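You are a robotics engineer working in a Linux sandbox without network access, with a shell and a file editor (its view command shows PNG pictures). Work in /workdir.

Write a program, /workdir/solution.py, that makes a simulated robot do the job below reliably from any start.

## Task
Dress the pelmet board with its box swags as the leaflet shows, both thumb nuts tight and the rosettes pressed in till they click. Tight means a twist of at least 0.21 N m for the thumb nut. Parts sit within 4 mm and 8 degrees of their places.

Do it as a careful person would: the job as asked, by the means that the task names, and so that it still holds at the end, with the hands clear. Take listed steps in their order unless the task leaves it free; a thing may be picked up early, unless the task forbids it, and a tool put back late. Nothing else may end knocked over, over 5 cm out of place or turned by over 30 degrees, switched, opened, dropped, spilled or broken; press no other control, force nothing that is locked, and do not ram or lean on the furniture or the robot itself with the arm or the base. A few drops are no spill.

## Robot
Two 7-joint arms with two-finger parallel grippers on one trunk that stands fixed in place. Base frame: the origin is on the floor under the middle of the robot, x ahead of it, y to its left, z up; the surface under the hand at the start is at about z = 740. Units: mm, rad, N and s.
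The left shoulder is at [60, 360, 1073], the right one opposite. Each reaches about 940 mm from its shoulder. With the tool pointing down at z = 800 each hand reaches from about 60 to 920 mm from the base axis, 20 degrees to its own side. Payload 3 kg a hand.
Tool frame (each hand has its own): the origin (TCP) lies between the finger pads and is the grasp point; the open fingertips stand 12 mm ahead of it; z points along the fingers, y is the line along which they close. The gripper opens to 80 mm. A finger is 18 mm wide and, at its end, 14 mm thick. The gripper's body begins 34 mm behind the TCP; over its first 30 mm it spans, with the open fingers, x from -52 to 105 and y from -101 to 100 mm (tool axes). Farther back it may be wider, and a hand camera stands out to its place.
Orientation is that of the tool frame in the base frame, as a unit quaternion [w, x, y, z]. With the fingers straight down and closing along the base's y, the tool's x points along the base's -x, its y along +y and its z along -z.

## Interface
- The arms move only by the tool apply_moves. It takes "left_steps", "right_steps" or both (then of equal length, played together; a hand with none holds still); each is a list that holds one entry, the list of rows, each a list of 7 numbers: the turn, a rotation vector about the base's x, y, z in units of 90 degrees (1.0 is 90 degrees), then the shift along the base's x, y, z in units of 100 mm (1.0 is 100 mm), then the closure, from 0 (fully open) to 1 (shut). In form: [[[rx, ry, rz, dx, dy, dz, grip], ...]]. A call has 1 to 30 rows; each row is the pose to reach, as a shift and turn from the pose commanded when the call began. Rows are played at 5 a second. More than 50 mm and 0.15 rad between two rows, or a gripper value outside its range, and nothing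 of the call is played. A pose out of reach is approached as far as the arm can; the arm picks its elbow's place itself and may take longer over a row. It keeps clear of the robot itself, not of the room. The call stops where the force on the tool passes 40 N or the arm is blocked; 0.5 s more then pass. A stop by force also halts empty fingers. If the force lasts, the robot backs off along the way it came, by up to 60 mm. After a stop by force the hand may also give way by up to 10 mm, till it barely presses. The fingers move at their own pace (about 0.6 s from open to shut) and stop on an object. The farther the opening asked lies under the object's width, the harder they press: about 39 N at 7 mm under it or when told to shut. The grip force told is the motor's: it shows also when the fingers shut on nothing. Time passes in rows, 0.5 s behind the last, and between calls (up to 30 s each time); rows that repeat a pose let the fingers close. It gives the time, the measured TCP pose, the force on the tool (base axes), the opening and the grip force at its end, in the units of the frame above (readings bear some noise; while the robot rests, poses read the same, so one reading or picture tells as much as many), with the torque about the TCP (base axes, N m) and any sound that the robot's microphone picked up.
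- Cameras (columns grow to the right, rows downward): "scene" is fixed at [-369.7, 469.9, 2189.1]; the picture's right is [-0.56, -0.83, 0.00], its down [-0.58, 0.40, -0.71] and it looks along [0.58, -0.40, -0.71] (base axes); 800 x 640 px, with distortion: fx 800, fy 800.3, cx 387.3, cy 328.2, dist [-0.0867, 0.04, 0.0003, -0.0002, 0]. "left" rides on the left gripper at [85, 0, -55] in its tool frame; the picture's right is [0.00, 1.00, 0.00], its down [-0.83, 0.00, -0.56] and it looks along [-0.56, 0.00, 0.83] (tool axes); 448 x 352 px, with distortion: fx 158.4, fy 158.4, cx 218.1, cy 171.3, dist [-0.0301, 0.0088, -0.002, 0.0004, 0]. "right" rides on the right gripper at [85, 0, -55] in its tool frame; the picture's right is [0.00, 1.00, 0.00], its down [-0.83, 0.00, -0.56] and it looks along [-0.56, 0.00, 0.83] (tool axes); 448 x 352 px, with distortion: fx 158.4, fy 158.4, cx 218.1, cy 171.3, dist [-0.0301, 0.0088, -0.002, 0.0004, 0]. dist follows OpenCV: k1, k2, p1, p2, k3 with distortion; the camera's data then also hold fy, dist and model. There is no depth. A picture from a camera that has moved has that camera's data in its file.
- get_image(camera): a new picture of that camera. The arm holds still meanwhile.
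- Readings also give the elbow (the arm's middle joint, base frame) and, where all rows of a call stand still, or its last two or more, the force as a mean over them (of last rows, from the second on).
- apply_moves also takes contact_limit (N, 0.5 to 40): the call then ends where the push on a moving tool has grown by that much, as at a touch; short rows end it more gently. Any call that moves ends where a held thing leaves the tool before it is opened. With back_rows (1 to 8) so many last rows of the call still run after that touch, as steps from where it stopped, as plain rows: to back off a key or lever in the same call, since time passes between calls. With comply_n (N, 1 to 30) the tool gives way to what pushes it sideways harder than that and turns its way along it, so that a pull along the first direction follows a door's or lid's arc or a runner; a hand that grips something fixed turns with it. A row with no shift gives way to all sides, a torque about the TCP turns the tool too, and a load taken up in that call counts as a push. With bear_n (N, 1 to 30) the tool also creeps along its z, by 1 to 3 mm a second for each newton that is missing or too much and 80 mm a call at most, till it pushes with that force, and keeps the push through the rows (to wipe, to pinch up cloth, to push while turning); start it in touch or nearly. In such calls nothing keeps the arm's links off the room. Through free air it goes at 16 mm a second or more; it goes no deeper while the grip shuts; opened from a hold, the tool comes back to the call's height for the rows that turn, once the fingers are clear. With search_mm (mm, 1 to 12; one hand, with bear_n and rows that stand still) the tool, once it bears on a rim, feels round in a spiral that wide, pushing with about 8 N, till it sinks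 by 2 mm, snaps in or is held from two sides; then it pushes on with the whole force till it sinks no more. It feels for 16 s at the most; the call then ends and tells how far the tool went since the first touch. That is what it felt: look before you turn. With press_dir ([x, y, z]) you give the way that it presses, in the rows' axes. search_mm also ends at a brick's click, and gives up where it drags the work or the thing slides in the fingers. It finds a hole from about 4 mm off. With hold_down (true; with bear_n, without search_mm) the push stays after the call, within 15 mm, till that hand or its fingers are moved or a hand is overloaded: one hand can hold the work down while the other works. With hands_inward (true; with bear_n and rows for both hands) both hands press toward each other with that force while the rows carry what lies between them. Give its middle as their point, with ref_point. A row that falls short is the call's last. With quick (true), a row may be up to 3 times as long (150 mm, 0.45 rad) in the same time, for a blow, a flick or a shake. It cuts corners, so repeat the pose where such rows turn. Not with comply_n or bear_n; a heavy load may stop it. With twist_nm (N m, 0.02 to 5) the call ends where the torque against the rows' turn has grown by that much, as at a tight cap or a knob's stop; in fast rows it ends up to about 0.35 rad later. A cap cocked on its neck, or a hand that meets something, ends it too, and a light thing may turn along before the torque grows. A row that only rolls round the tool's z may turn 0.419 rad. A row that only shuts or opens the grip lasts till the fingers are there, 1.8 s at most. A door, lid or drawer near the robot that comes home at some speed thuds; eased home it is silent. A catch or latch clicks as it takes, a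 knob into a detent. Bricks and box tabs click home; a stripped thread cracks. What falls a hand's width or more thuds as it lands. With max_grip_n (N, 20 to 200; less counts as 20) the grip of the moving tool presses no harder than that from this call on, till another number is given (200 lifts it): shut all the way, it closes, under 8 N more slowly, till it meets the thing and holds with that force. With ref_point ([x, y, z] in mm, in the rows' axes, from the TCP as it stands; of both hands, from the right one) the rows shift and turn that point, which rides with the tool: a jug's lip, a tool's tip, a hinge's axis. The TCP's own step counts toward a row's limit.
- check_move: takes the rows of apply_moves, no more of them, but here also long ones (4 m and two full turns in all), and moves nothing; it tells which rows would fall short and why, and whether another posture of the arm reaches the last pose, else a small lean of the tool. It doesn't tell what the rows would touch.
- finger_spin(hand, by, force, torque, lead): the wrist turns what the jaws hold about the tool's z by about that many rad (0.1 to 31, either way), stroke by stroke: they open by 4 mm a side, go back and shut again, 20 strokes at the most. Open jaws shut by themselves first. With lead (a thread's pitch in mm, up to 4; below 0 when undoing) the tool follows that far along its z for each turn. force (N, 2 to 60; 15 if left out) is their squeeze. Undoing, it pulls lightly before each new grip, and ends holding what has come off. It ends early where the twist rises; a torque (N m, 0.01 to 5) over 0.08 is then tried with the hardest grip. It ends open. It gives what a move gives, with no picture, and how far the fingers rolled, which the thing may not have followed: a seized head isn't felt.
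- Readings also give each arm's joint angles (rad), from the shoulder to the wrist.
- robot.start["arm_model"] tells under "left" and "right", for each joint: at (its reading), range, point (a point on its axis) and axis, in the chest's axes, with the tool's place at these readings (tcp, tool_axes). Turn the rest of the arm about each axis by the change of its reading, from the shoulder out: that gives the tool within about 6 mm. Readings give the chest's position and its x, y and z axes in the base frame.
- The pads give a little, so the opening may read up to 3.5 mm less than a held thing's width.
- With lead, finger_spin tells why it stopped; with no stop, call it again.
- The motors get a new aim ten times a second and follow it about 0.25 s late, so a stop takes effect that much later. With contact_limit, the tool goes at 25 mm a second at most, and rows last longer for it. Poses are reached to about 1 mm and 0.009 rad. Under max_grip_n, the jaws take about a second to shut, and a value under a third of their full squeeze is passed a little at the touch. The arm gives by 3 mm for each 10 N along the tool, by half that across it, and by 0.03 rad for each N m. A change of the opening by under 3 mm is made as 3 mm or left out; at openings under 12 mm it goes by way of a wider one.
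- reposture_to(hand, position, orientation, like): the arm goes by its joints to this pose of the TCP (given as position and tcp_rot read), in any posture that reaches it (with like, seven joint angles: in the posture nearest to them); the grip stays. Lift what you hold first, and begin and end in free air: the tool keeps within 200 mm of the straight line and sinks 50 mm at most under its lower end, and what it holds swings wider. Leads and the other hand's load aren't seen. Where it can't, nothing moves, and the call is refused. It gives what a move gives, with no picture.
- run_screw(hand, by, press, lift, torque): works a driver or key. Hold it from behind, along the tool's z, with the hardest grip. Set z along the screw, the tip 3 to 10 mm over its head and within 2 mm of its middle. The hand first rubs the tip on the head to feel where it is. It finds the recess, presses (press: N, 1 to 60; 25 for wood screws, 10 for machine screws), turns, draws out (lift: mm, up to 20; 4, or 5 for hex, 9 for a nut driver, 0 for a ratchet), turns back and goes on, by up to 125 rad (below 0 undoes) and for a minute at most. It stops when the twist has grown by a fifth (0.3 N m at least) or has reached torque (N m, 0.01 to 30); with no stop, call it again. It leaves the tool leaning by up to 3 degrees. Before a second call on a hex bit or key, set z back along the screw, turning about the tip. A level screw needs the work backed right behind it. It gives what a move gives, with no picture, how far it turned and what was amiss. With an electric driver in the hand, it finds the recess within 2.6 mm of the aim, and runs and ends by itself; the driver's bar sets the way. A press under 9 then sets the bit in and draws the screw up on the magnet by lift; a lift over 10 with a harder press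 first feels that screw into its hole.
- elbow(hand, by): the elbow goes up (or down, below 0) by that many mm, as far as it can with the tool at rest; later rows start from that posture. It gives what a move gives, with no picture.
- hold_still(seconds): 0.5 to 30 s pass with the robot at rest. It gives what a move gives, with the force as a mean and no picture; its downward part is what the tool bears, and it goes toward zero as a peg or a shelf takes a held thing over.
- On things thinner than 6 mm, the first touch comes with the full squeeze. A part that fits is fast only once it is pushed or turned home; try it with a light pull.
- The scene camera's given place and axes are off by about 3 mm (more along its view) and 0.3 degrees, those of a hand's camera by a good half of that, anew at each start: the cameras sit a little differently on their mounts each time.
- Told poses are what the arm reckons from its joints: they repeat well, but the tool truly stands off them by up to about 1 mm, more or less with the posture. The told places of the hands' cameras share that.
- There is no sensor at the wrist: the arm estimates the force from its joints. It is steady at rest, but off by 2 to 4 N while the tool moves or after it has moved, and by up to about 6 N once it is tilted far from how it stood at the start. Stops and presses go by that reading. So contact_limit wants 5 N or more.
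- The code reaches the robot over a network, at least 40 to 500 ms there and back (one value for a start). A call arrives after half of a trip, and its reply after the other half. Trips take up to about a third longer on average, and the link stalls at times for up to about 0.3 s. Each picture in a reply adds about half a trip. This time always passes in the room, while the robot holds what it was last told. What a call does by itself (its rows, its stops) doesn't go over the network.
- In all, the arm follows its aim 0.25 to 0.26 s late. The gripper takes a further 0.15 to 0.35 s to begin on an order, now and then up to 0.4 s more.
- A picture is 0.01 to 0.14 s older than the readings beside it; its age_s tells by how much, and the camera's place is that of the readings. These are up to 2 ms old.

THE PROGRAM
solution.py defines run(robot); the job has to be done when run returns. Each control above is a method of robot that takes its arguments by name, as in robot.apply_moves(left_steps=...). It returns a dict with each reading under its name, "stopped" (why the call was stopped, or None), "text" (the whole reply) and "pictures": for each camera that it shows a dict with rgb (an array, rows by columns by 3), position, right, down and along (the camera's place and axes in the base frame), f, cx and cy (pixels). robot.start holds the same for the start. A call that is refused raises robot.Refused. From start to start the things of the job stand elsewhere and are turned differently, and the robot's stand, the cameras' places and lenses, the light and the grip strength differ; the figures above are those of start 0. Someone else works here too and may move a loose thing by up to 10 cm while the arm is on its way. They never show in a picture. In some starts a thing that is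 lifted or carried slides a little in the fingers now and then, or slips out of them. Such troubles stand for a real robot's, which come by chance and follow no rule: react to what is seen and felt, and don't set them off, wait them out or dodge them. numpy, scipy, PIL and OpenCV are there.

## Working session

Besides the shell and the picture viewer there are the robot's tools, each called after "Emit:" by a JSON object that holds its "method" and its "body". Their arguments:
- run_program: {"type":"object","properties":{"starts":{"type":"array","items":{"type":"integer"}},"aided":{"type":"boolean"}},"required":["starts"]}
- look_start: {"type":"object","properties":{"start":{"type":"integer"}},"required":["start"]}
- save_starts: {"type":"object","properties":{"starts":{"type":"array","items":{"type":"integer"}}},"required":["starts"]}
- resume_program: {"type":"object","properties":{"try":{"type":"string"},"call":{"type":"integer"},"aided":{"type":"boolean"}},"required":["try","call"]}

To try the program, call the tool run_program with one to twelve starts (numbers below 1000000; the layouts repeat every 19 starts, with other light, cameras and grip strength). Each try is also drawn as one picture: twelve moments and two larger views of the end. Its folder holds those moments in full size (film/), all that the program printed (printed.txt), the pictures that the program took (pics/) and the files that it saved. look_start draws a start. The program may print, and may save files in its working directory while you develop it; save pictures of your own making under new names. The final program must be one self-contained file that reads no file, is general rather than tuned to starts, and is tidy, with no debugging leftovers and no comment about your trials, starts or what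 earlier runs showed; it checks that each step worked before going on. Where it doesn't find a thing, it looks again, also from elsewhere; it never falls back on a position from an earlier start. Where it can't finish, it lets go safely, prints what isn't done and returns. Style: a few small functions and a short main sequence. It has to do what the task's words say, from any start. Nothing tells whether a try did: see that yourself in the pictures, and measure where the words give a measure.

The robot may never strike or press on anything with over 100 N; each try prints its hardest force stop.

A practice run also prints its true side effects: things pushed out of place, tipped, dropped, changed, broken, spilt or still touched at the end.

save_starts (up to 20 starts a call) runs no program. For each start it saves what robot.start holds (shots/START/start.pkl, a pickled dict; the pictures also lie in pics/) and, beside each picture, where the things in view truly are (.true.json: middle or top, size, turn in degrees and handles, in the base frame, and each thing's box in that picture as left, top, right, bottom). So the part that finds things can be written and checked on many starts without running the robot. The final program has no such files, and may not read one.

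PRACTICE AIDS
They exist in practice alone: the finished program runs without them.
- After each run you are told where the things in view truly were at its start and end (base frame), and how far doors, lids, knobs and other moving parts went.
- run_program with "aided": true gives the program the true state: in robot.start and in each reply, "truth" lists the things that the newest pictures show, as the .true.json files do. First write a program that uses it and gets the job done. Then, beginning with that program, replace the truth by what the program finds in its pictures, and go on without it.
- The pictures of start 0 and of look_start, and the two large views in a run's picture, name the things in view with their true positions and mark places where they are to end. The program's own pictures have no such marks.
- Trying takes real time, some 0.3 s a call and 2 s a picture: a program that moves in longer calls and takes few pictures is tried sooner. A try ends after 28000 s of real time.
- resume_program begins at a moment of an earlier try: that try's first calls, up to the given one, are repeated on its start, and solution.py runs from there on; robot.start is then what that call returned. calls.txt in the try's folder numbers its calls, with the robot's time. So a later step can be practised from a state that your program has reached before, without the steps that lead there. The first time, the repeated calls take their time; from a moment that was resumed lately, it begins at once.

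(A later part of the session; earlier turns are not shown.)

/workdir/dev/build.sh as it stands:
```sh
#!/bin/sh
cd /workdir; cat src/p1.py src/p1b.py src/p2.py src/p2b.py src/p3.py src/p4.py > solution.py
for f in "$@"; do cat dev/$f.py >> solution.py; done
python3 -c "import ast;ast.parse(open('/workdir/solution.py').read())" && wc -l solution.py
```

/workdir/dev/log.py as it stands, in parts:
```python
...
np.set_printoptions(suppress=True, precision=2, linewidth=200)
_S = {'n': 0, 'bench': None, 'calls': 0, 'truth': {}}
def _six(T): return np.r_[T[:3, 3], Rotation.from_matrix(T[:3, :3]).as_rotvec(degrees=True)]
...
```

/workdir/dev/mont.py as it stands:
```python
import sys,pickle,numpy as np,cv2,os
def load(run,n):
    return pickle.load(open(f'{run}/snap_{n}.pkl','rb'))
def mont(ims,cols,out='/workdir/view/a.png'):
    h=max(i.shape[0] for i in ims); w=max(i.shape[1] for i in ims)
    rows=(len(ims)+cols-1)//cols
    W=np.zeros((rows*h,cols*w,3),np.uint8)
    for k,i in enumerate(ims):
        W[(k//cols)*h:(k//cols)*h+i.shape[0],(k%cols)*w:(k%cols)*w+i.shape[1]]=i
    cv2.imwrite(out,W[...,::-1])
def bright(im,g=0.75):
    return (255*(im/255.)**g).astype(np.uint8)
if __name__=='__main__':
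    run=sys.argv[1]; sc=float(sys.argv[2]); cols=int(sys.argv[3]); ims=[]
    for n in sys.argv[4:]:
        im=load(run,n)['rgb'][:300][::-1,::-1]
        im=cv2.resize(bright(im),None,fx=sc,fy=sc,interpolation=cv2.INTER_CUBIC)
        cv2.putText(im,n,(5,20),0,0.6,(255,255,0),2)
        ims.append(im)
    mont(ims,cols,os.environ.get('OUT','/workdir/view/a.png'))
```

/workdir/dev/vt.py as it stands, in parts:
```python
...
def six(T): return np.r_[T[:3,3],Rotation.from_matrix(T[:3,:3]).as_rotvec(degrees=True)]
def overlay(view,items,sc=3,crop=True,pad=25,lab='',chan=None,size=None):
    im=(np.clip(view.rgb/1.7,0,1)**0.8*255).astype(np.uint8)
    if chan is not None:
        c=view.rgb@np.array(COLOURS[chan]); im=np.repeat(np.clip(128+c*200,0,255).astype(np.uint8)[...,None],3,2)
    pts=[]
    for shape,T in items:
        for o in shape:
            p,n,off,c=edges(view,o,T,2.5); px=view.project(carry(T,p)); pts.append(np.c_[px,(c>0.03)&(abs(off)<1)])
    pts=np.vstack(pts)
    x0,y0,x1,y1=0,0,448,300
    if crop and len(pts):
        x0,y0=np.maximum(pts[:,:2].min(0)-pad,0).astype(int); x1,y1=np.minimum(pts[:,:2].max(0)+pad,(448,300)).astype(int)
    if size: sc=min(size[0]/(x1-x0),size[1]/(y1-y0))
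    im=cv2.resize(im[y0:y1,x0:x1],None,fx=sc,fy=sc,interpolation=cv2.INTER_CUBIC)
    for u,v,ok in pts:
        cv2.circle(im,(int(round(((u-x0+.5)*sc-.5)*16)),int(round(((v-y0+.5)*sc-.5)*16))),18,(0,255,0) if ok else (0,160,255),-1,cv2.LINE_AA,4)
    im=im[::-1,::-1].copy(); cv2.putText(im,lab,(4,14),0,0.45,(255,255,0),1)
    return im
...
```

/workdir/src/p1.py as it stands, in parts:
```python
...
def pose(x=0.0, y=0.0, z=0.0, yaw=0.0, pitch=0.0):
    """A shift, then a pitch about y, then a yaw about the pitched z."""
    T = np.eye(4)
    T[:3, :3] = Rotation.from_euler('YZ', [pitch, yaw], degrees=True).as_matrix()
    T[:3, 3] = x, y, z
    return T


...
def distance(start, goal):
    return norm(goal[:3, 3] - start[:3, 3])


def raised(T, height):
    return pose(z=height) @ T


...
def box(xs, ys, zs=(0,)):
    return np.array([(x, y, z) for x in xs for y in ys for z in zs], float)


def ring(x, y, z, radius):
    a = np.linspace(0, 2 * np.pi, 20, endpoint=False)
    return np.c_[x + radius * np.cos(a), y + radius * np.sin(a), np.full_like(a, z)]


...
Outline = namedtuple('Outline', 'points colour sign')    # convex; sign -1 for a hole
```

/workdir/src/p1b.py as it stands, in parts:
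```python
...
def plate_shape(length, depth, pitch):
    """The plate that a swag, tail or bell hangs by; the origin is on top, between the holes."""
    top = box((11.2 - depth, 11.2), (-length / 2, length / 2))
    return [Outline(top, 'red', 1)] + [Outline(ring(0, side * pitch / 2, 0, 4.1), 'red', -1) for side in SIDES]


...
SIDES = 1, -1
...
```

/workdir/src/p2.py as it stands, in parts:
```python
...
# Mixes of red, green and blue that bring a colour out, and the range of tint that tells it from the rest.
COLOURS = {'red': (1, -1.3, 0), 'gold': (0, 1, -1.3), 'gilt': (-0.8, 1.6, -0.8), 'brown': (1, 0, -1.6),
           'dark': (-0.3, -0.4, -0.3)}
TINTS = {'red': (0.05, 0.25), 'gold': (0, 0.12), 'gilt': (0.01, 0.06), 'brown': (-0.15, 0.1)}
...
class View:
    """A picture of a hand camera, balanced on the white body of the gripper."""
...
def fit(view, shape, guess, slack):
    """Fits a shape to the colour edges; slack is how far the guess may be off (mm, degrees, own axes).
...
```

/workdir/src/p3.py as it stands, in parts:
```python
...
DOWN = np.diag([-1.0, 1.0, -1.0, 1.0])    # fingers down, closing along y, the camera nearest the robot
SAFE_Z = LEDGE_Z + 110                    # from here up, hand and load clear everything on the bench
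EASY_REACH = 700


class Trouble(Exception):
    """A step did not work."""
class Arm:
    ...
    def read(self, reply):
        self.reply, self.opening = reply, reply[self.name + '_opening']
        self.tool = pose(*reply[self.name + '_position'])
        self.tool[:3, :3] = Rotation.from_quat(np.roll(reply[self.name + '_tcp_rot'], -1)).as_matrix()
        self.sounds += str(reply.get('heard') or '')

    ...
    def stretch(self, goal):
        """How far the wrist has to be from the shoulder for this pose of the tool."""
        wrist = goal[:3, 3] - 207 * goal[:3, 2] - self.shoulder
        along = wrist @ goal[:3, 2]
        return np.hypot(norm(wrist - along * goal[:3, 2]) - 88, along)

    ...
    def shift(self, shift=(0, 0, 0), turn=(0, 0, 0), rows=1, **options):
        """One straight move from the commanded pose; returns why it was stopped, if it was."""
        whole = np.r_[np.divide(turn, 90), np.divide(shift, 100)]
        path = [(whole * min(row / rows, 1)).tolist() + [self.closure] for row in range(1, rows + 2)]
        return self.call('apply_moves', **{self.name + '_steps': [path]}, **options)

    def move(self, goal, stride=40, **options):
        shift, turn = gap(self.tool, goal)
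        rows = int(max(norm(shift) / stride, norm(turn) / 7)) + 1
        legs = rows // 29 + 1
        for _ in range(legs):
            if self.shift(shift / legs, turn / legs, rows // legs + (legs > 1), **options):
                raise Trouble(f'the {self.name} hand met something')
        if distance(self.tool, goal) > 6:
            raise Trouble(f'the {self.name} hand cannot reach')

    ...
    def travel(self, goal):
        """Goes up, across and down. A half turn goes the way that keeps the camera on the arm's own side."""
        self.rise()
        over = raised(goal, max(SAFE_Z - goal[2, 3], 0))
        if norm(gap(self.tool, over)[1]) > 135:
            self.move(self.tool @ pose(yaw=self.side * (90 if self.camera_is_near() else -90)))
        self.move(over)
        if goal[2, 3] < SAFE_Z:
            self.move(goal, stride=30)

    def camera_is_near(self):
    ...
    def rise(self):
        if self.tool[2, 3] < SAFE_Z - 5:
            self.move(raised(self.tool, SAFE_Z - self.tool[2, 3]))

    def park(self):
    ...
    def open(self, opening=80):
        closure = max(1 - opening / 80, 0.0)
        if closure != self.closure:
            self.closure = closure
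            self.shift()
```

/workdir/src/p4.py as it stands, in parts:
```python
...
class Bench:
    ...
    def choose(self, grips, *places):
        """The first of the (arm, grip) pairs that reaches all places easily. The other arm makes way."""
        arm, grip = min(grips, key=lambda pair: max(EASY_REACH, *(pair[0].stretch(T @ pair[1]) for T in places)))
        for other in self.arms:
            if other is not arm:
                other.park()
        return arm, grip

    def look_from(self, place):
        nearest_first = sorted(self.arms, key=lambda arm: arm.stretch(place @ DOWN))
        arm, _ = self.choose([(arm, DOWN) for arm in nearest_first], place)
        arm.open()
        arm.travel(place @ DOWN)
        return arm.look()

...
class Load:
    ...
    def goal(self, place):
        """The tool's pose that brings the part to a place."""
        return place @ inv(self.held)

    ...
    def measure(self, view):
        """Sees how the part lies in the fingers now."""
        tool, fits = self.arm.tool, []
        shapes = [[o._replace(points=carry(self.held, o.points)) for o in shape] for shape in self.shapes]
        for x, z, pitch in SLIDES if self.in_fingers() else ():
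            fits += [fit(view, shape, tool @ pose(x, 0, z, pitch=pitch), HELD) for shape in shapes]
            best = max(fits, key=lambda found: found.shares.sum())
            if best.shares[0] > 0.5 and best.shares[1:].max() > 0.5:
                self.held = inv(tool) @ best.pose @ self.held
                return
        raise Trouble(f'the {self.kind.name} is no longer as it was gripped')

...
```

```bash
cd /workdir && ls runs/031_start15 && cut -c1-400 runs/031_start15/calls.txt | tail -22; cat runs/031_start0/printed.txt
```

```text
calls.txt
film
film.png
fits.pkl
pics
printed.txt
solution.py
v001.pkl
v002.pkl
v003.pkl
v004.pkl
v005.pkl
v006.pkl
v007.pkl
v008.pkl
v009.pkl
v010.pkl
v011.pkl
v012.pkl
v013.pkl
v014.pkl
v015.pkl
37 60.3 s get_image
38 61.9 s apply_moves
39 63.0 s apply_moves
40 63.3 s get_image
41 65.1 s apply_moves
42 67.6 s apply_moves
43 67.9 s get_image
44 70.0 s apply_moves
45 71.6 s apply_moves
46 74.3 s apply_moves
47 75.9 s apply_moves
48 77.6 s apply_moves
49 78.7 s apply_moves
50 80.7 s apply_moves
51 82.0 s apply_moves
52 86.7 s apply_moves
53 88.0 s apply_moves
54 89.5 s apply_moves
55 91.3 s apply_moves
56 92.7 s apply_moves
57 93.6 s apply_moves
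58 94.6 s apply_moves
== survey [] call 0
  c0 v1 search [ 657.9 -173.     0.1] [1.] | [ 657.9 -195.     0. ] [0.9] | [ 657.8 -145.1    0.1] [0.9]
      drift [ 0.12  0.63 -0.97  0.02 -0.09 -0.03]
      TRUTH pelmet leaflet [1069. -150.  973.  -90.    0.] tool [ 687.98 -172.97 1054.37]
  c3 v3 search [ 736.5 -150.7    0.2] [1. 1. 1. 1. 1. 1. 1. 1. 1. 1.] | [ 736.5 -114.4    0.2] [0.  1.  0.  0.1 0.8 0.2 1.  0.9 0.  1. ] | [ 736.6 -187.1    0.2] [1.  0.1 0.1 0.1 0.1 0.6 0.7 1.  1.  0.2]
      drift [-0.01 -0.41  0.04  0.07  0.01  0.  ]
  c6 v4 survey at [ 1.31  0.08 -0.69 -0.01  0.   -0.14] moved [ 1.31  0.08 -0.69 -0.01  0.   -0.14] [1.   1.   1.   1.   1.   1.   0.79 0.   1.   0.  ]
   board [ 737.8  -150.65  924.1    -0.04    0.      0.06] eye [array([ 0.63,  0.8 , -3.56]), array([-0.03,  1.63,  1.37])]
== free_strip [] call 6
  c10 v5 search [-79.1 -24.   -0.1] [1.  1.  1.  0.4 0.4] | [-79.1  13.6  -0.1] [0.8 0.  0.  0.1 0. ] | [-79.2 -62.8  -0.1] [0.8 0.  0.  0.  0.1]
      drift [-0.01 -0.06  0.49  0.07 -0.01 -0.04]
  c13 v6 search [-190.8   58.4    0. ] [1. 1.] | [-163.     0.8   -0. ] [1. 1.] | [-110.7 -147.1    0. ] [0.1 0.4]
  c16 v7 home_in at [-189.49   60.15 -170.9    -0.      0.     -0.07] moved [ 1.31  1.78  0.08 -0.    0.   -0.1 ] [1. 1.]
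  c18 t26 r open/apply_ [-189.64   59.83 -123.66   -0.3    -0.12   -0.29] F [0.2, -0.3, 1.2] o 44.9   
  c20 t30 r open/apply_ [-188.84   60.37 -168.96    0.16    0.11    0.17] F [0.2, -1.4, 0.9] o 28.9   
  c25 t40 r sink/apply_ [-193.7   101.07 -168.93    0.04   -0.23    0.17] F [1.6, -2.3, 2.3] o 28.9  stopped in row 21 (right hand): the force on the tool changed by as much as was asked; the commanded pose now  
  c26 t41 r open/apply_ [-193.7   101.07 -168.93    0.04   -0.23    0.17] F [1.7, -2.1, 2.3] o 39.0   
  c28 t45 r open/apply_ [-193.6   101.25 -139.03    0.04   -0.23    0.17] F [0.1, -1.4, 1.4] o 80.0   
      drift [ 0.35  0.03  0.19 -0.05  0.01  0.02]
      TRUTH thumb nut [543. -50. 747. -84.   0.] tool [ 606.55 -150.87 1034.01]
  c32 v9 search [-163.3    0.9    0. ] [1. 1.] | [-196.6   99.6   -0. ] [1.  0.7] | [-110.5 -147.9    0. ] [0.2 0.4]
  c35 v10 home_in at [-161.44    2.24 -171.     -0.      0.     -0.1 ] moved [ 1.88  1.3   0.01 -0.    0.   -0.11] [1. 1.]
  c37 t56 r open/apply_ [-162.1     1.81 -123.4     0.27    0.34    0.17] F [0.1, -2.1, 0.9] o 44.9   
  c39 t60 r open/apply_ [-161.29    2.64 -168.9    -0.07   -0.12    0.06] F [1.6, -1.4, 2.5] o 27.3   
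  c44 t71 r sink/apply_ [-194.65 -148.73 -168.91   -0.07   -0.12    0.17] F [0.7, 0.3, 1.4] o 27.3  stopped in row 21 (right hand): the force on the tool changed by as much as was asked; the commanded pose now  
  c45 t72 r open/apply_ [-194.65 -148.63 -168.91   -0.07   -0.12    0.17] F [0.8, 0.4, 1.2] o 38.2   
  c47 t76 r open/apply_ [-194.65 -148.65 -138.61   -0.07   -0.12    0.06] F [-1.2, -1.3, 0.9] o 80.0   
      TRUTH thumb nut [ 542. -300.  747.  -69.    0.] tool [ 608.27 -150.64 1033.6 ]
  c51 v12 search [-196.4   99.9   -0. ] [1.  0.8] | [-197.1 -150.5   -0. ] [1.  0.7] | [-110.8  144.2   -0. ] [0.  0.4]
  c54 v13 home_in at [ -77.66  -23.93 -164.23    0.      0.01   -0.13] moved [ 1.39  0.11  0.2   0.    0.01 -0.05] [1.  0.5 0.5 0.3 0.7]
      TRUTH cover strip [ 599. -173.  756.  -90.    0.] tool [ 608.39 -150.88 1034.24]
  c64 v14 search [-127.2  -23.3    0.3] [1.  0.7 1.  0.4 0.4] | [-127.5   14.     0.3] [0.8 0.  0.2 0.1 0. ] | [-127.1  -62.8    0.3] [0.8 0.  0.  0.  0.1]
  c67 v15 search [-197.1 -150.3   -0. ] [1.  0.6] | [-196.1  100.3   -0. ] [1.  0.6] | [ -6.5 285.9   0. ] [0.4 0. ]
== hang ['swag', 114] call 67
      drift [ 0.23  0.13 -0.45  0.02 -0.08  0.03]
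  c70 v16 search [-141.   384.6   -0.1] [0.8 1.  0.8] | [-141.1  360.8    2.4] [0.5 0.1 0.3] | [-135.4  247.4    0.2] [0.6 0.4 0. ]
      drift [ 0.03 -0.43 -0.11  0.13  0.01 -0.11]
  c74 v17 home_in at [-139.98  385.9   -44.68    0.      0.     -0.08] moved [ 0.98  1.33 -0.07  0.    0.   -0.03] [0.88 0.75 1.  ]
  c75 t123 r open/apply_ [-146.54  360.6     5.56    0.29    0.09   90.02] F [1.6, -1.2, 0.8] o 49.9   
  c77 t128 r open/apply_ [-145.94  362.13  -39.64    0.29    0.09   90.02] F [-0.8, -0.7, 0.2] o 33.5   
      drift [ 0.05 -0.43  0.47  0.02  0.09 -0.03]
      TRUTH sample swag [685. -36. 897. -90.   0.] tool [690.23 -59.65 965.93]
  c83 v18 measure at  moved [-0.18  0.05 -0.91 -0.03  0.76 -0.22] [0.41 0.75 0.9 ]
  c83 v18 measure at  moved [ 0.07  0.12 -0.95 -0.03 -4.12 -0.4 ] [0.41 0.15 0.9 ]
  c83 v18 measure at  moved [-1.03 -0.24 -0.48  0.06  3.85 -0.04] [0.45 0.5  0.95]
  c83 v18 measure at  moved [ 2.25 -0.31 -0.27  0.14 -2.87  0.  ] [0.58 0.85 0.  ]
  c83 v18 measure at  moved [ 3.31 -0.12 -0.02 -0.   -0.19 -0.46] [0.34 0.65 0.95]
  c83 v18 measure at  moved [ 2.31  0.03 -0.47  0.01 -5.88  0.03] [0.52 0.85 0.  ]
  c83 v18 measure at  moved [ 0.38 -0.11 -0.99  0.04 -3.96  0.1 ] [0.2 0.  0.7]
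  c83 v18 measure at  moved [-1.88 -0.36 -0.01  0.11  1.01  0.26] [0.16 0.   0.9 ]
  c88 t148 r sink/apply_ [-146.34  362.63  -39.64    0.16    0.09   89.78] F [-0.1, -1.9, 0.4] o 33.5  stopped in row 21 (right hand): the force on the tool changed by as much as was asked; the commanded pose now  
  c89 t150 r open/apply_ [-146.34  362.73  -39.74    0.16    0.09   89.78] F [0.4, -1.1, -0.1] o 43.7   
the swag is no longer as it was gripped; 3 more tries
  c94 v19 search [-140.6  385.4    0. ] [0.9 0.6 1. ] | [-140.5  361.7    1.9] [0.6 0.  0.4] | [-135.2  248.     0.3] [0.6 0.3 0. ]
      drift [ 0.23 -0.43  0.19  0.04  0.09 -0.  ]
  c98 v20 home_in at [-139.37  386.33  -44.56    0.      0.     -0.14] moved [ 1.27  0.91  0.07  0.    0.   -0.18] [0.86 0.9  1.  ]
  c99 t174 r open/apply_ [-145.84  361.3     6.36    0.16   -0.16   90.27] F [0.1, -0.3, -1.8] o 49.5   
  c101 t178 r open/apply_ [-145.94  362.23  -39.44    0.03   -0.16   89.78] F [1.7, -0.7, -0.3] o 33.5   
  c107 v21 measure at  moved [-0.32 -0.04 -1.04 -0.03  0.16 -0.2 ] [0.43 0.5  0.95]
  c107 v21 measure at  moved [-0.26 -0.11 -0.8   0.01 -1.69 -0.19] [0.23 0.   0.95]
  c107 v21 measure at  moved [-1.1  -0.23 -0.45  0.04  4.2  -0.19] [0.47 0.45 0.95]
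  c107 v21 measure at  moved [ 2.4  -0.32 -0.39  0.12 -3.15  0.15] [0.61 0.75 0.  ]
  c107 v21 measure at  moved [ 3.11 -0.2  -0.13  0.01 -1.12 -0.37] [0.43 0.45 1.  ]
  c107 v21 measure at  moved [ 2.47  0.03 -0.49  0.03 -5.97 -0.01] [0.5  0.85 0.  ]
  c107 v21 measure at  moved [ 0.57 -0.12 -0.93  0.02 -4.26  0.13] [0.2  0.   0.95]
  c107 v21 measure at  moved [-1.47 -0.48 -0.18  0.13  1.08  0.1 ] [0.18 0.   0.95]
  c112 t198 r sink/apply_ [-146.24  362.53  -39.54    0.03   -0.16   89.94] F [0.5, -1.6, 1.2] o 33.5  stopped in row 21 (right hand): the force on the tool changed by as much as was asked; the commanded pose now  
  c113 t200 r open/apply_ [-146.24  362.53  -39.54    0.03   -0.16   89.94] F [0.7, -1.7, 1.4] o 43.7   
the swag is no longer as it was gripped; 2 more tries
      drift [ 0.66  0.29 -0.31  0.08 -0.05  0.03]
  c118 v22 search [-141.1  385.5    0.1] [0.9 0.8 1. ] | [-141.   361.5    2.3] [0.6 0.  0.4] | [-135.7  247.5    0.3] [0.6 0.3 0. ]
      drift [ 0.29 -0.51  0.21  0.02 -0.01 -0.1 ]
  c122 v23 home_in at [-139.6   386.18  -44.64   -0.      0.      0.1 ] moved [ 1.54  0.64 -0.07 -0.    0.   -0.04] [0.88 0.7  1.  ]
  c123 t223 r open/apply_ [-147.24  362.      5.76    0.16   -0.42   90.59] F [0.9, -2.7, -0.1] o 49.5   
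  c125 t228 r open/apply_ [-145.74  362.13  -39.34    0.41    0.48   89.62] F [-2.3, -1.7, -0.6] o 33.5   
      drift [ 0.12 -0.48  0.18  0.01 -0.   -0.05]
  c131 v24 measure at  moved [-0.19 -0.04 -0.86 -0.03  0.13 -0.3 ] [0.43 0.6  0.95]
  c131 v24 measure at  moved [-0.23 -0.04 -0.63 -0.01 -2.18 -0.17] [0.27 0.   0.9 ]
  c131 v24 measure at  moved [-0.65 -0.18 -0.48  0.02  4.24 -0.21] [0.5  0.35 1.  ]
  c131 v24 measure at  moved [-0.15 -0.09 -0.76 -0.   -1.69  0.04] [0.44 0.75 0.  ]
  c131 v24 measure at  moved [ 3.52 -0.05 -0.05 -0.03 -0.16 -0.51] [0.37 0.5  0.9 ]
  c131 v24 measure at  moved [ 2.61  0.06 -0.47  0.02 -5.85 -0.1 ] [0.55 0.85 0.  ]
  c131 v24 measure at  moved [ 0.58 -0.08 -0.77  0.03 -4.22  0.11] [0.23 0.   0.95]
  c131 v24 measure at  moved [-1.37 -0.45 -0.01  0.13  1.24  0.41] [0.21 0.   0.95]
  c136 t248 r sink/apply_ [-145.94  362.13  -39.34    0.29    0.22   89.78] F [1.0, -1.2, 1.8] o 33.5  stopped in row 21 (right hand): the force on the tool changed by as much as was asked; the commanded pose now  
  c137 t250 r open/apply_ [-145.84  362.03  -39.34    0.29    0.22   89.78] F [1.3, -1.3, 1.8] o 43.7   
the swag is no longer as it was gripped; 1 more tries
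      drift [ 0.3   0.44  0.25  0.08 -0.01 -0.01]
  c142 v25 search [-140.6  385.7    0.1] [0.9 0.7 0.8] | [-140.5  409.2   -1.7] [0.6 0.3 0. ] | [-135.6  248.3    0.3] [0.6 0.2 0. ]
      drift [ 0.16 -0.58  0.18 -0.03  0.05 -0.05]
  c146 v26 home_in at [-139.26  386.36  -44.57    0.      0.     -0.  ] moved [ 1.37  0.65  0.05  0.    0.   -0.11] [0.88 0.75 1.  ]
  c147 t273 r open/apply_ [-146.54  361.7     5.66   -0.1    -0.16   90.27] F [-0.7, -1.6, -0.9] o 49.5   
  c149 t278 r open/apply_ [-145.84  362.83  -39.54    0.16    0.22   89.78] F [-2.2, -1.9, -0.3] o 33.5   
      drift [ 0.33 -0.28 -0.01  0.03  0.05 -0.1 ]
  c155 v27 measure at  moved [-0.28 -0.03 -1.25 -0.03 -0.05 -0.27] [0.44 0.6  1.  ]
  c155 v27 measure at  moved [-0.31 -0.08 -0.65  0.01 -0.46  0.02] [0.23 0.   0.95]
  c155 v27 measure at  moved [-1.18 -0.17 -0.59  0.03  4.17 -0.24] [0.45 0.5  1.  ]
  c155 v27 measure at  moved [ 2.14 -0.32 -0.46  0.13 -3.34 -0.02] [0.56 0.75 0.  ]
  c155 v27 measure at  moved [ 3.12 -0.09 -0.2  -0.02 -0.49 -0.54] [0.34 0.55 1.  ]
  c155 v27 measure at  moved [ 2.27  0.02 -0.59  0.05 -6.23 -0.15] [0.45 0.9  0.  ]
  c155 v27 measure at  moved [ 0.36 -0.15 -0.93  0.06 -4.44  0.09] [0.23 0.   0.85]
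  c155 v27 measure at  moved [-1.78 -0.32 -0.    0.09  0.85  0.3 ] [0.16 0.   0.85]
  c160 t298 r sink/apply_ [-146.04  362.53  -39.34    0.03   -0.16   90.27] F [-0.9, -0.4, 1.8] o 33.5  stopped in row 20 (right hand): the force on the tool changed by as much as was asked; the commanded pose now  
  c161 t300 r open/apply_ [-145.74  363.33  -39.24    0.03   -0.16   90.27] F [-0.1, -0.6, 1.6] o 43.7   
the swag is no longer as it was gripped; 0 more tries
Gave up: the swag is no longer as it was gripped. Not done: the left swag, the right swag, the bell, the left tail, the right tail, the cover strip, the right thumb nut, the left thumb nut, the left rosette, the right rosette
```

```bash
cd /workdir
cat > dev/x1.py <<'EOF'

def run(robot):
    s = robot.start
    for k in s:
        if k.startswith('right') or k == 'text': print(k, s[k])
    r = robot.check_move(right_steps=[[[0,0,0,0,0,0.3*i,0] for i in range(1,9)]])
    print(r['text'])
    r = robot.apply_moves(right_steps=[[[0,0,0,0,0,0.3*i,0] for i in range(1,9)]])
    print(r['text'])
    print(s.get('arm_model'))
EOF
dev/build.sh x1
```

```text
794 solution.py
```

Emit:
{"method": "resume_program", "body": {"try": "031_start15", "call": 55, "aided": true}}

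```text
start 15: the program ran to its end; ended at 93 s after 2 calls; force stops 0; side effects: none; picture: runs/032_start15/film.png
truly, at the start (base frame, mm): sample swag middle [581.0, -249.0, 815.0], turned -135.0 degrees; sample swag middle [37.0, -793.0, 815.0], turned -135.0 degrees; pleated tail middle [632.0, -405.0, 832.0], turned -135.0 degrees; pleated tail middle [193.0, -844.0, 832.0], turned -135.0 degrees; fabric bell middle [701.0, -334.0, 858.0], turned -135.0 degrees; cover strip middle [365.0, -569.0, 756.0], turned -137.0 degrees; thumb nut middle [324.0, -480.0, 747.0], turned -151.0 degrees; gold rosette middle [146.0, -930.0, 814.0], turned -135.0 degrees; thumb nut middle [244.0, -556.0, 747.0], turned -119.0 degrees; gold rosette middle [95.0, -980.0, 814.0], turned -135.0 degrees
truly, at the end (base frame, mm): sample swag middle [581.0, -249.0, 815.0], turned -135.0 degrees; sample swag middle [37.0, -793.0, 815.0], turned -135.0 degrees; pleated tail middle [632.0, -405.0, 832.0], turned -135.0 degrees; pleated tail middle [193.0, -844.0, 832.0], turned -135.0 degrees; fabric bell middle [701.0, -334.0, 858.0], turned -135.0 degrees; cover strip middle [365.0, -569.0, 756.0], turned -137.0 degrees; thumb nut middle [276.0, -520.0, 747.0], turned -146.0 degrees; gold rosette middle [146.0, -930.0, 814.0], turned -135.0 degrees; thumb nut middle [192.0, -573.0, 747.0], turned -80.0 degrees
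sture of the arm reaches the last pose)
clock: 92.9
left_position: [399.6, 560.0, 1182.4]
left_tcp_rot: [0.001, 0.0, 1.0, 0.0]
left_force: [0.4, 0.4, 0.2]
left_ft_torque: [0.04, -0.19, -0.27]
left_opening: 80.0
left_grip_force: 0.0
left_joint angles: [0.223, -0.653, -0.579, 2.288, -0.342, 1.429, -0.206]
left_elbow: [-63.9, 434.0, 1366.1]
right_position: [193.7, -574.2, 826.1]
right_tcp_rot: [-0.001, 0.382, 0.924, 0.001]
right_force: [1.6, -0.7, 0.7]
right_ft_torque: [0.02, 0.2, 0.15]
right_opening: 80.0
right_grip_force: 0.0
right_joint angles: [-2.044, -1.058, 1.635, 3.033, 1.573, 1.056, -1.134]
right_elbow: [259.9, -150.0, 1223.0]
right hand out of reach, approached as far as the arm can: row 2 (row 2: joint 4 at its end (1 is at the shoulder); short by 19.0 mm and 0.0 rad)
right joints allow a turn about the tool's z of: [3.142, -2.443]
chest position: [0.2, 0.2, 1072.9]
chest axes: [[1.0, 0.0001, -0.0001], [-0.0001, 1.0, 0.0], [0.0001, 0.0, 1.0]]
{'left': {'at': [0.68417, 0.2714, 0.0747, 1.39818, -0.02042, 1.47166, 0.75747], 'range': [[-2.86234, 2.86234], [-1.72788, 1.72788], [-2.86234, 2.86234], [0.10472, 3.03687], [-2.86234, 2.86234], [-0.57596, 3.12414], [-3.64774, 2.07694]], 'point': [[60.0, 360.0, 0.0], [60.0, 360.0, 0.0], [125.6, 306.5, 304.4], [183.2, 251.6, 282.4], [467.7, -15.5, 326.9], [467.7, -15.5, 326.9], [531.7, -76.1, 220.0]], 'axis': [[0.0, 0.0, -1.0], [0.632, 0.775, 0.0], [-0.2077, 0.1694, -0.9634], [0.686, 0.7273, -0.02], [-0.7227, 0.6843, 0.0978], [0.6876, 0.7261, 0.0003], [-0.0011, 0.0006, 1.0]], 'slides': [False, False, False, False, False, False, False], 'tcp': [531.8, -76.1, 120.0], 'tool_axes': [[-1.0, 0.0007, -0.0011], [0.0007, 1.0, -0.0006], [0.0011, -0.0006, -1.0]]}, 'right': {'at': [-1.42855, -0.44384, -0.09791, 2.17485, -0.04259, 1.40918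, -1.51041], 'range': [[-2.86234, 2.86234], [-1.72788, 1.72788], [-2.86234, 2.86234], [0.10472, 3.03687], [-2.86234, 2.86234], [-0.57596, 3.12414], [-3.64774, 2.07694]], 'point': [[60.0, -360.0, 0.0], [60.0, -360.0, 0.0], [40.8, -225.7, 285.4], [43.3, -300.2, 320.6], [63.5, -692.0, 340.0], [63.5, -692.0, 340.0], [68.9, -779.8, 233.0]], 'axis': [[0.0, 0.0, 1.0], [0.9899, 0.1418, 0.0], [-0.0609, 0.425, 0.9031], [0.9977, 0.0537, 0.042], [0.0598, -0.9851, -0.1613], [0.9982, 0.0606, -0.0001], [-0.0001, 0.0004, -1.0]], 'slides': [False, False, False, False, False, False, False], 'tcp': [68.9, -779.7, 133.0], 'tool_axes': [[-1.0, -0.0003, 0.0001], [-0.0003, 1.0, 0.0004], [-0.0001, 0.0004, -1.0]]}}
```

```bash
cd /workdir && python3 - <<'EOF'
s=open('dev/vt.py').read()
i=s.index('_sh={}')
open('dev/vt_old.py','w').write(s)
s=s[:i]+'''
def rundir(r):
    g=glob.glob(f'/workdir/runs/{r}') or glob.glob(f'/workdir/runs/{r}_*'); return g[0]
def vload(r,n):
    d=pickle.load(open(f'{rundir(r)}/v{n:03d}.pkl','rb')); v=View(d['pic'],-d['tool'][:3,:3]@d['err']); v.tool=d['tool']; v.d=d; v.n=n; return v
def fits_of(r): return [(n,who,[Outline(*o) for o in sh],g,sl,p) for n,who,sh,g,sl,p in pickle.load(open(f'{rundir(r)}/fits.pkl','rb'))]
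def grid(ims,cols,name):
    h=max(i.shape[0] for i in ims); w=max(i.shape[1] for i in ims); rows=(len(ims)+cols-1)//cols
    out=np.zeros((rows*h,cols*w,3),np.uint8)
    for k,i in enumerate(ims): out[k//cols*h:k//cols*h+i.shape[0],k%cols*w:k%cols*w+i.shape[1]]=i
    cv2.imwrite(f'/workdir/view/{name}.png',out[...,::-1])
def show(r,ns,name='a',cols=2,size=(700,480),crop=True,chan=None,first=True):
    F=fits_of(r); ims=[]
    for n in ns:
        v=vload(r,n); items=[];seen=set()
        for m,who,sh,g,sl,p in F:
            if m==n and not (first and who in seen): items.append((sh,p)); seen.add(who)
        ims.append(overlay(v,items,crop=crop and bool(items),lab=f'{r} v{n}',size=size,chan=chan))
    grid(ims,cols,name)
'''
s=s.replace("    pts=np.vstack(pts)\n","    pts=np.vstack(pts) if pts else np.zeros((0,3))\n")
open('dev/vt.py','w').write(s)
EOF
cat > dev/show.py <<'EOF'
import sys; sys.path.insert(0,'/workdir/dev')
from vt import *
a=sys.argv[1:]; kw={}
while '=' in a[-1]:
    k,v=a.pop().split('='); kw[k]=eval(v)
show(a[0],[int(x) for x in a[1:]],**kw)
EOF
python3 dev/show.py 031_start0 17 18 && python3 -c "
import json;[print(t) for t in json.load(open('shots/0/pics/000_scene.true.json'))]" 2>&1 | cut -c1-300; ls shots/0/pics
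```

```text
time_s
things
000_left.json
000_left.png
000_left.true.json
000_right.json
000_right.png
000_right.true.json
000_scene.json
000_scene.png
000_scene.true.json
```

View /workdir/view/a.png

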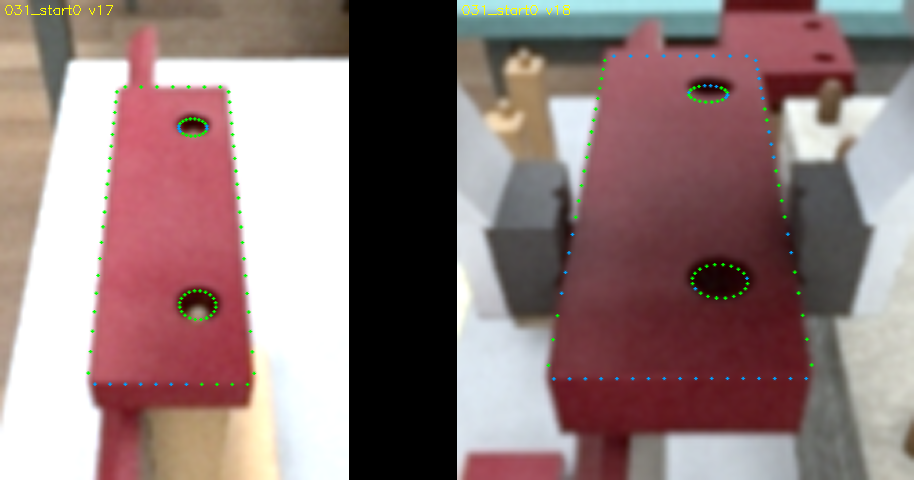

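```bash
cd /workdir && python3 - <<'EOF'
import json
for t in json.load(open('shots/0/pics/000_scene.true.json'))['things']: print(t)
EOF
cat > /tmp/t1.py <<'EOF'
import sys; sys.path.insert(0,'/workdir/dev')
from vt import *
F=fits_of('031_start0')
ims=[]
for n in (18,21,24,27):
    m,who,sh,g,sl,p=[f for f in F if f[0]==n][0]
    v=vload('031_start0',n)
    for th in (10,11,12):
        P=sh[0].points; nz=np.cross(P[1]-P[0],P[2]-P[0]); nz/=norm(nz); nz*=np.sign(nz[2])
        s2=[sh[0]._replace(points=np.vstack([P,P+nz*th]))]+sh[1:]
        f=fit(v,s2,g,sl); print(n,th,six(inv(g)@f.pose),f.shares)
        if n==18 and th>10: ims.append(overlay(v,[(s2,f.pose)],size=(700,700),chan='red' if th==12 else None))
grid(ims,2,'a')
EOF
python3 /tmp/t1.py
```

```text
{'name': 'sample swag', 'centre': [587.0, 235.0, 815.0], 'size': [222.0, 43.0, 134.0], 'yaw': -90.0, 'tilt': 0, 'foot_top_z': [748.0, 882.0], 'box': [161, 446, 267, 501]}
{'name': 'sample swag', 'centre': [587.0, -535.0, 815.0], 'size': [222.0, 43.0, 134.0], 'yaw': -90.0, 'tilt': 0, 'foot_top_z': [748.0, 882.0], 'box': [470, 302, 545, 361]}
{'name': 'pleated tail', 'centre': [733.0, 160.0, 832.0], 'size': [64.0, 50.0, 171.0], 'yaw': -90.0, 'tilt': 0, 'foot_top_z': [747.0, 918.0], 'box': [225, 395, 233, 419]}
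{'name': 'pleated tail', 'centre': [733.0, -460.0, 832.0], 'size': [64.0, 50.0, 171.0], 'yaw': -90.0, 'tilt': 0, 'foot_top_z': [747.0, 918.0], 'box': [437, 295, 459, 331]}
{'name': 'fabric bell', 'centre': [732.0, 260.0, 858.0], 'size': [64.0, 53.0, 119.0], 'yaw': -90.0, 'tilt': 0, 'foot_top_z': [799.0, 918.0]}
{'name': 'cover strip', 'centre': [647.0, -173.0, 756.0], 'size': [472.0, 52.0, 12.0], 'yaw': -90.0, 'tilt': 0, 'foot_top_z': [750.0, 762.0], 'box': [272, 351, 453, 455]}
{'name': 'thumb nut', 'centre': [576.0, -149.0, 747.0], 'size': [30.0, 30.0, 15.0], 'yaw': -62.0, 'tilt': 0, 'foot_top_z': [740.0, 755.0], 'box': [368, 419, 381, 432]}
{'name': 'gold rosette', 'centre': [760.0, -554.0, 814.0], 'size': [44.0, 63.0, 44.0], 'yaw': -90.0, 'tilt': 1, 'foot_top_z': [792.0, 837.0], 'box': [465, 296, 478, 305]}
{'name': 'thumb nut', 'centre': [548.0, -91.0, 747.0], 'size': [30.0, 30.0, 15.0], 'yaw': -84.0, 'tilt': 0, 'foot_top_z': [740.0, 755.0], 'box': [353, 439, 367, 452]}
{'name': 'gold rosette', 'centre': [760.0, -626.0, 814.0], 'size': [44.0, 63.0, 44.0], 'yaw': -90.0, 'tilt': 1, 'foot_top_z': [792.0, 837.0]}
18 10 [ 0.34  0.06 -0.98  0.03  0.57 -0.16] [0.69 0.75 0.8 ]
18 11 [-0.63  0.06 -0.66 -0.05  0.67 -0.26] [0.65 0.75 0.9 ]
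18 12 [-1.28  0.08 -0.72 -0.08  1.04 -0.27] [0.65 0.75 0.75]
21 10 [ 0.32 -0.07 -0.92  0.03 -0.18 -0.22] [0.69 0.5  0.95]
21 11 [-0.42 -0.02 -0.95 -0.02  0.1  -0.2 ] [0.69 0.5  0.95]
21 12 [-1.14  0.01 -0.85 -0.06  0.27 -0.21] [0.69 0.5  0.9 ]
24 10 [ 0.3  -0.04 -0.75  0.01 -0.14 -0.3 ] [0.69 0.6  0.95]
24 11 [-0.58 -0.02 -0.63 -0.02  0.05 -0.33] [0.68 0.6  0.95]
24 12 [-1.28  0.04 -0.58 -0.05  0.27 -0.32] [0.68 0.5  0.8 ]
27 10 [ 0.31 -0.04 -1.26  0.04 -0.27 -0.26] [0.71 0.6  0.95]
27 11 [-0.59  0.01 -1.06 -0.03 -0.13 -0.27] [0.68 0.6  0.95]
27 12 [-1.24  0.02 -1.1  -0.07  0.16 -0.27] [0.67 0.6  0.9 ]
```

View /workdir/view/a.png

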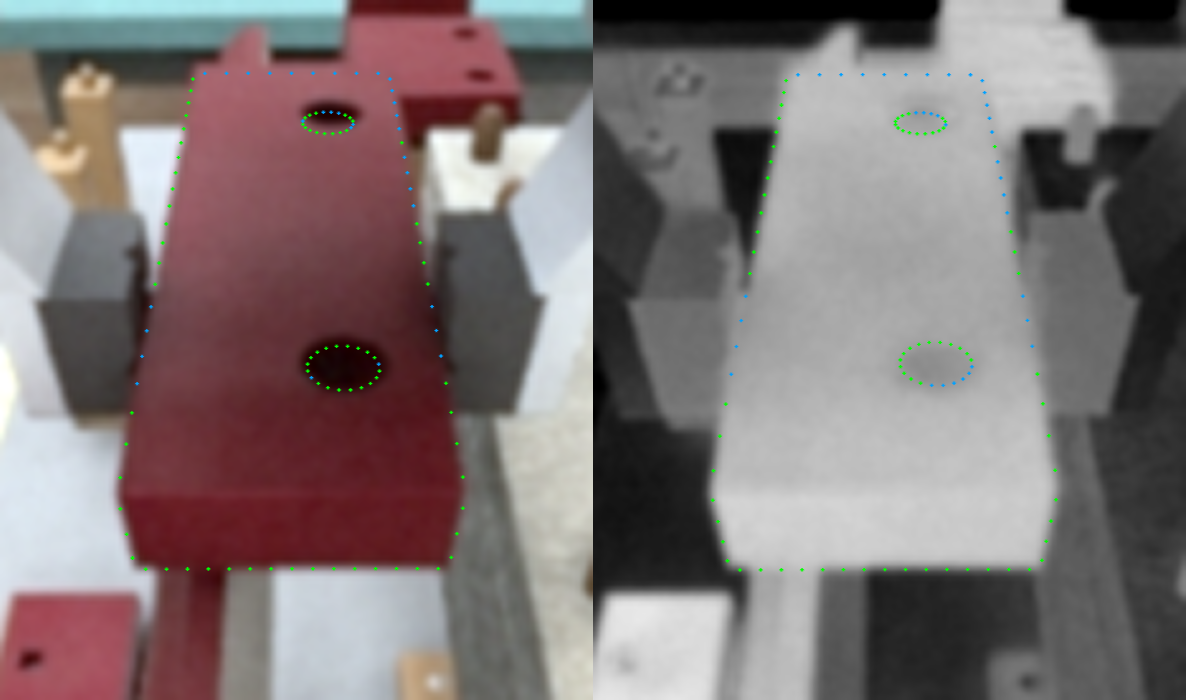

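```bash
cd /workdir && cat > /tmp/t1.py <<'EOF'
import sys; sys.path.insert(0,'/workdir/dev')
from vt import *
import vt
F=fits_of('031_start0')
ims=[]
COLOURS['r2']=(1,-0.9,0)
for n in (18,21,24,27):
    m,who,sh,g,sl,p=[f for f in F if f[0]==n][0]
    v=vload('031_start0',n)
    for th in (10,11,12):
      for pit in (0,-3,3):
        P=sh[0].points; nz=np.cross(P[1]-P[0],P[2]-P[0]); nz/=norm(nz); nz*=np.sign(nz[2])
        s2=[sh[0]._replace(points=np.vstack([P,P+nz*th]))]+[o._replace(colour='r2') for o in sh[1:]]
        f=fit(v,s2,g@pose(pitch=pit),(3,2,3,2,4,2)); print(n,th,pit,six(inv(g)@f.pose),f.shares)
        if n==18 and th==11 and pit: ims.append(overlay(v,[(s2,f.pose)],size=(700,700)))
grid(ims,2,'a')
print(v.d['err'])
EOF
python3 /tmp/t1.py
```

```text
18 10 0 [ 0.62  0.03 -1.42  0.31 -0.37  0.09] [0.7 1.  0.6]
18 10 -3 [ 0.58  0.03 -1.39  0.32 -0.4   0.09] [0.7 1.  0.6]
18 10 3 [ 0.65  0.04 -1.45  0.34 -0.34  0.1 ] [0.7 1.  0.6]
18 11 0 [-0.31  0.04 -1.23  0.2  -0.23  0.06] [0.69 1.   0.9 ]
18 11 -3 [-0.35  0.03 -1.18  0.19 -0.27  0.06] [0.68 1.   0.9 ]
18 11 3 [-0.28  0.05 -1.27  0.26 -0.19  0.07] [0.69 1.   0.9 ]
18 12 0 [-0.9   0.06 -1.4   0.22  0.18  0.08] [0.7 1.  0.5]
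18 12 -3 [-0.93  0.06 -1.37  0.21  0.14  0.08] [0.7 1.  0.5]
18 12 3 [-0.88  0.06 -1.42  0.23  0.2   0.08] [0.7 1.  0.5]
21 10 0 [ 0.83 -0.01 -1.53  0.27 -0.29  0.01] [0.71 1.   0.55]
21 10 -3 [ 0.78 -0.01 -1.48  0.24 -0.33 -0.  ] [0.71 1.   0.55]
21 10 3 [ 0.87 -0.   -1.56  0.29 -0.26  0.01] [0.71 1.   0.55]
21 11 0 [-0.26  0.01 -1.15  0.08 -0.27 -0.03] [0.69 1.   0.8 ]
21 11 -3 [-0.3   0.01 -1.12  0.06 -0.3  -0.03] [0.69 1.   0.8 ]
21 11 3 [-0.23  0.02 -1.19  0.11 -0.23 -0.02] [0.69 1.   0.8 ]
21 12 0 [-0.86  0.02 -1.36  0.05  0.16 -0.04] [0.7 1.  0.6]
21 12 -3 [-0.87  0.02 -1.34  0.04  0.14 -0.04] [0.7 1.  0.6]
21 12 3 [-0.85  0.02 -1.38  0.07  0.17 -0.04] [0.7 1.  0.6]
24 10 0 [ 0.6  -0.04 -1.15  0.18 -0.43 -0.2 ] [0.68 1.   0.6 ]
24 10 -3 [ 0.56 -0.04 -1.11  0.16 -0.47 -0.2 ] [0.68 1.   0.6 ]
24 10 3 [ 0.65 -0.03 -1.2   0.2  -0.39 -0.19] [0.69 1.   0.6 ]
24 11 0 [-0.4  -0.   -0.89  0.1  -0.32 -0.21] [0.71 1.   0.9 ]
24 11 -3 [-0.44 -0.01 -0.85  0.07 -0.36 -0.21] [0.71 1.   0.9 ]
24 11 3 [-0.35  0.   -0.94  0.13 -0.27 -0.21] [0.71 1.   0.9 ]
24 12 0 [-0.99  0.02 -1.1   0.12  0.12 -0.22] [0.72 1.   0.5 ]
24 12 -3 [-1.    0.01 -1.08  0.1   0.1  -0.22] [0.72 1.   0.5 ]
24 12 3 [-0.97  0.02 -1.12  0.13  0.14 -0.21] [0.72 1.   0.5 ]
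27 10 0 [ 0.72  0.02 -1.74  0.28 -0.51 -0.07] [0.7  1.   0.55]
27 10 -3 [ 0.7   0.01 -1.71  0.26 -0.54 -0.07] [0.72 1.   0.55]
27 10 3 [ 0.74  0.02 -1.76  0.3  -0.49 -0.06] [0.7  1.   0.55]
27 11 0 [-0.15  0.01 -1.62  0.2  -0.31 -0.1 ] [0.71 1.   0.85]
27 11 -3 [-0.2   0.   -1.57  0.14 -0.36 -0.1 ] [0.71 1.   0.9 ]
27 11 3 [-0.1   0.02 -1.68  0.23 -0.27 -0.1 ] [0.71 1.   0.85]
27 12 0 [-0.79  0.01 -1.74  0.07  0.04 -0.1 ] [0.7  1.   0.55]
27 12 -3 [-0.81  0.   -1.72  0.05  0.02 -0.11] [0.72 1.   0.55]
27 12 3 [-0.78  0.01 -1.76  0.08  0.07 -0.1 ] [0.7  1.   0.55]
[ 0.44  0.76 -3.61]
```

View /workdir/view/a.png

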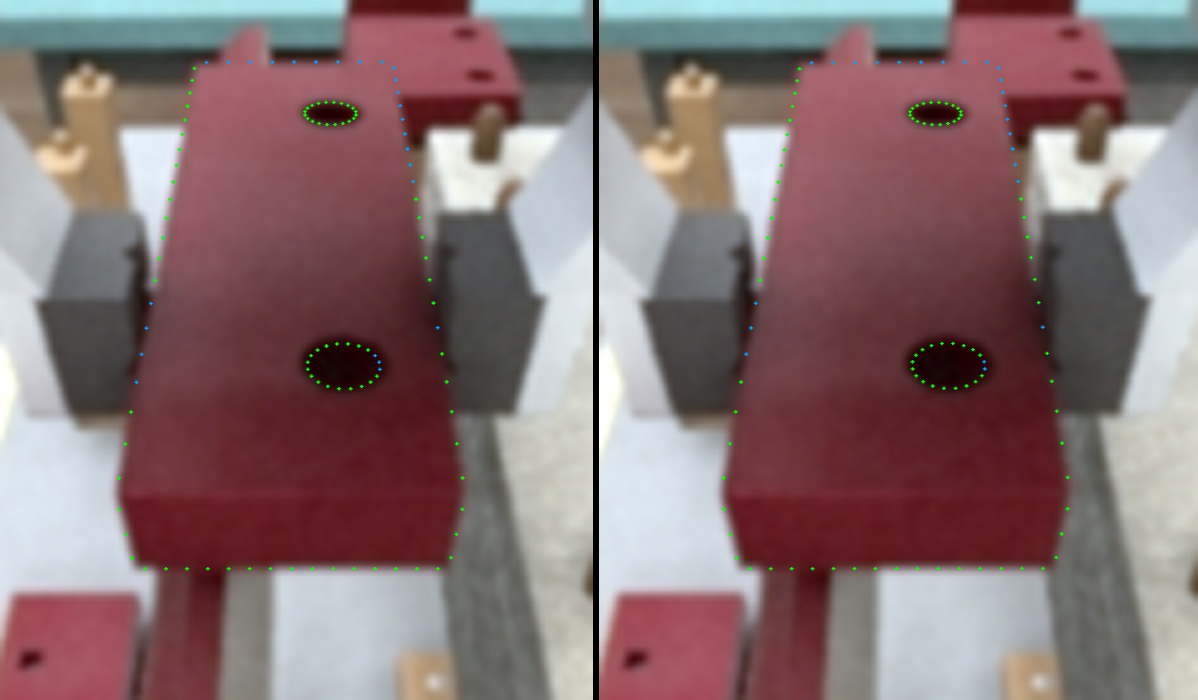

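```bash
cd /workdir && python3 - <<'EOF'
import re
def sub(f,a,b):
    s=open(f).read(); assert s.count(a)==1,(f,a,s.count(a)); open(f,'w').write(s.replace(a,b))
sub('src/p1b.py','''    top = box((11.2 - depth, 11.2), (-length / 2, length / 2))
    return [Outline(top, 'red', 1)] + [Outline(ring(0, side * pitch / 2, 0, 4.1), 'red', -1) for side in SIDES]''',
'''    plate = box((11.2 - depth, 11.2), (-length / 2, length / 2), (0, -10.7))
    return [Outline(plate, 'red', 1)] + [Outline(ring(0, side * pitch / 2, 0, 4.3), 'lit red', -1) for side in SIDES]''')
sub('src/p2.py',"""COLOURS = {'red': (1, -1.3, 0), 'gold': (0, 1, -1.3), 'gilt': (-0.8, 1.6, -0.8), 'brown': (1, 0, -1.6),
           'dark': (-0.3, -0.4, -0.3)}""","""COLOURS = {'red': (1, -1.3, 0), 'lit red': (1, -0.9, 0), 'gold': (0, 1, -1.3), 'gilt': (-0.8, 1.6, -0.8),
           'brown': (1, 0, -1.6), 'dark': (-0.3, -0.4, -0.3)}""")
sub('src/p4.py','''        """The first of the (arm, grip) pairs that reaches all places easily. The other arm makes way."""
        arm, grip = min(grips, key=lambda pair: max(EASY_REACH, *(pair[0].stretch(T @ pair[1]) for T in places)))
''','''        """The first of the nearer arm's grips that reaches all places easily. The other arm makes way."""
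        def effort(pair):
            arm, grip = pair
            return (max(EASY_REACH, *(arm.stretch(T @ grip) for T in places)),
                    max(norm(T[:3, 3] - arm.shoulder) for T in places))

        arm, grip = min(grips, key=effort)
''')
sub('src/p4.py','''        nearest_first = sorted(self.arms, key=lambda arm: arm.stretch(place @ DOWN))
        arm, _ = self.choose([(arm, DOWN) for arm in nearest_first], place)
''','''        arm, _ = self.choose([(arm, DOWN) for arm in self.arms], place)
''')
sub('src/p3.py','''            if self.shift(shift / legs, turn / legs, rows // legs + (legs > 1), **options):
                raise Trouble(f'the {self.name} hand met something')
''','''            stopped = self.shift(shift / legs, turn / legs, rows // legs + (legs > 1), **options)
            if stopped:
                raise Trouble(stopped.split(';')[0])
''')
sub('src/p3.py','''        over = raised(goal, max(SAFE_Z - goal[2, 3], 0))
''','''        over = self.above(goal)
''')
sub('src/p3.py','''        if goal[2, 3] < SAFE_Z:
            self.move(goal, stride=30)
''','''        if distance(over, goal) > 0:
            self.move(goal, stride=30)

    def above(self, T):
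        """The pose at a safe height over this one, and far enough from the shoulder for the elbow to fold."""
        out = T[:2, 3] - self.shoulder[:2]
        return pose(*out * max(NEAREST / norm(out) - 1, 0), max(SAFE_Z - T[2, 3], 0)) @ T
''')
sub('src/p3.py','''            self.move(raised(self.tool, SAFE_Z - self.tool[2, 3]))
''','''            self.move(self.above(self.tool))
''')
sub('src/p3.py','EASY_REACH = 700\n','NEAREST, EASY_REACH = 320, 700\n')
sub('src/p4.py',"if best.shares[0] > 0.5 and best.shares[1:].max() > 0.5:","if best.shares[0] > 0.4 and best.shares[1:].max() > 0.5:")
s=open('dev/log.py').read()
s=s.replace("_S = {'n'","_LOG = open('log.txt', 'w', buffering=1)\n_print = print\ndef _log(*a): _print(*a, file=_LOG)\n_S = {'n'")
s=re.sub(r'(?<![_\w])print\(', '_log(', s)
s=s.replace("    if distance(old, self.tool) > 0.4: _log","    if distance(old, self.tool) > 1.2: _log")
s+='''def print(*a): _log('!!', *a); _print(f"c{_S['calls']}", *a)
'''
open('dev/log.py','w').write(s)
EOF
dev/build.sh log
```

```text
855 solution.py
```

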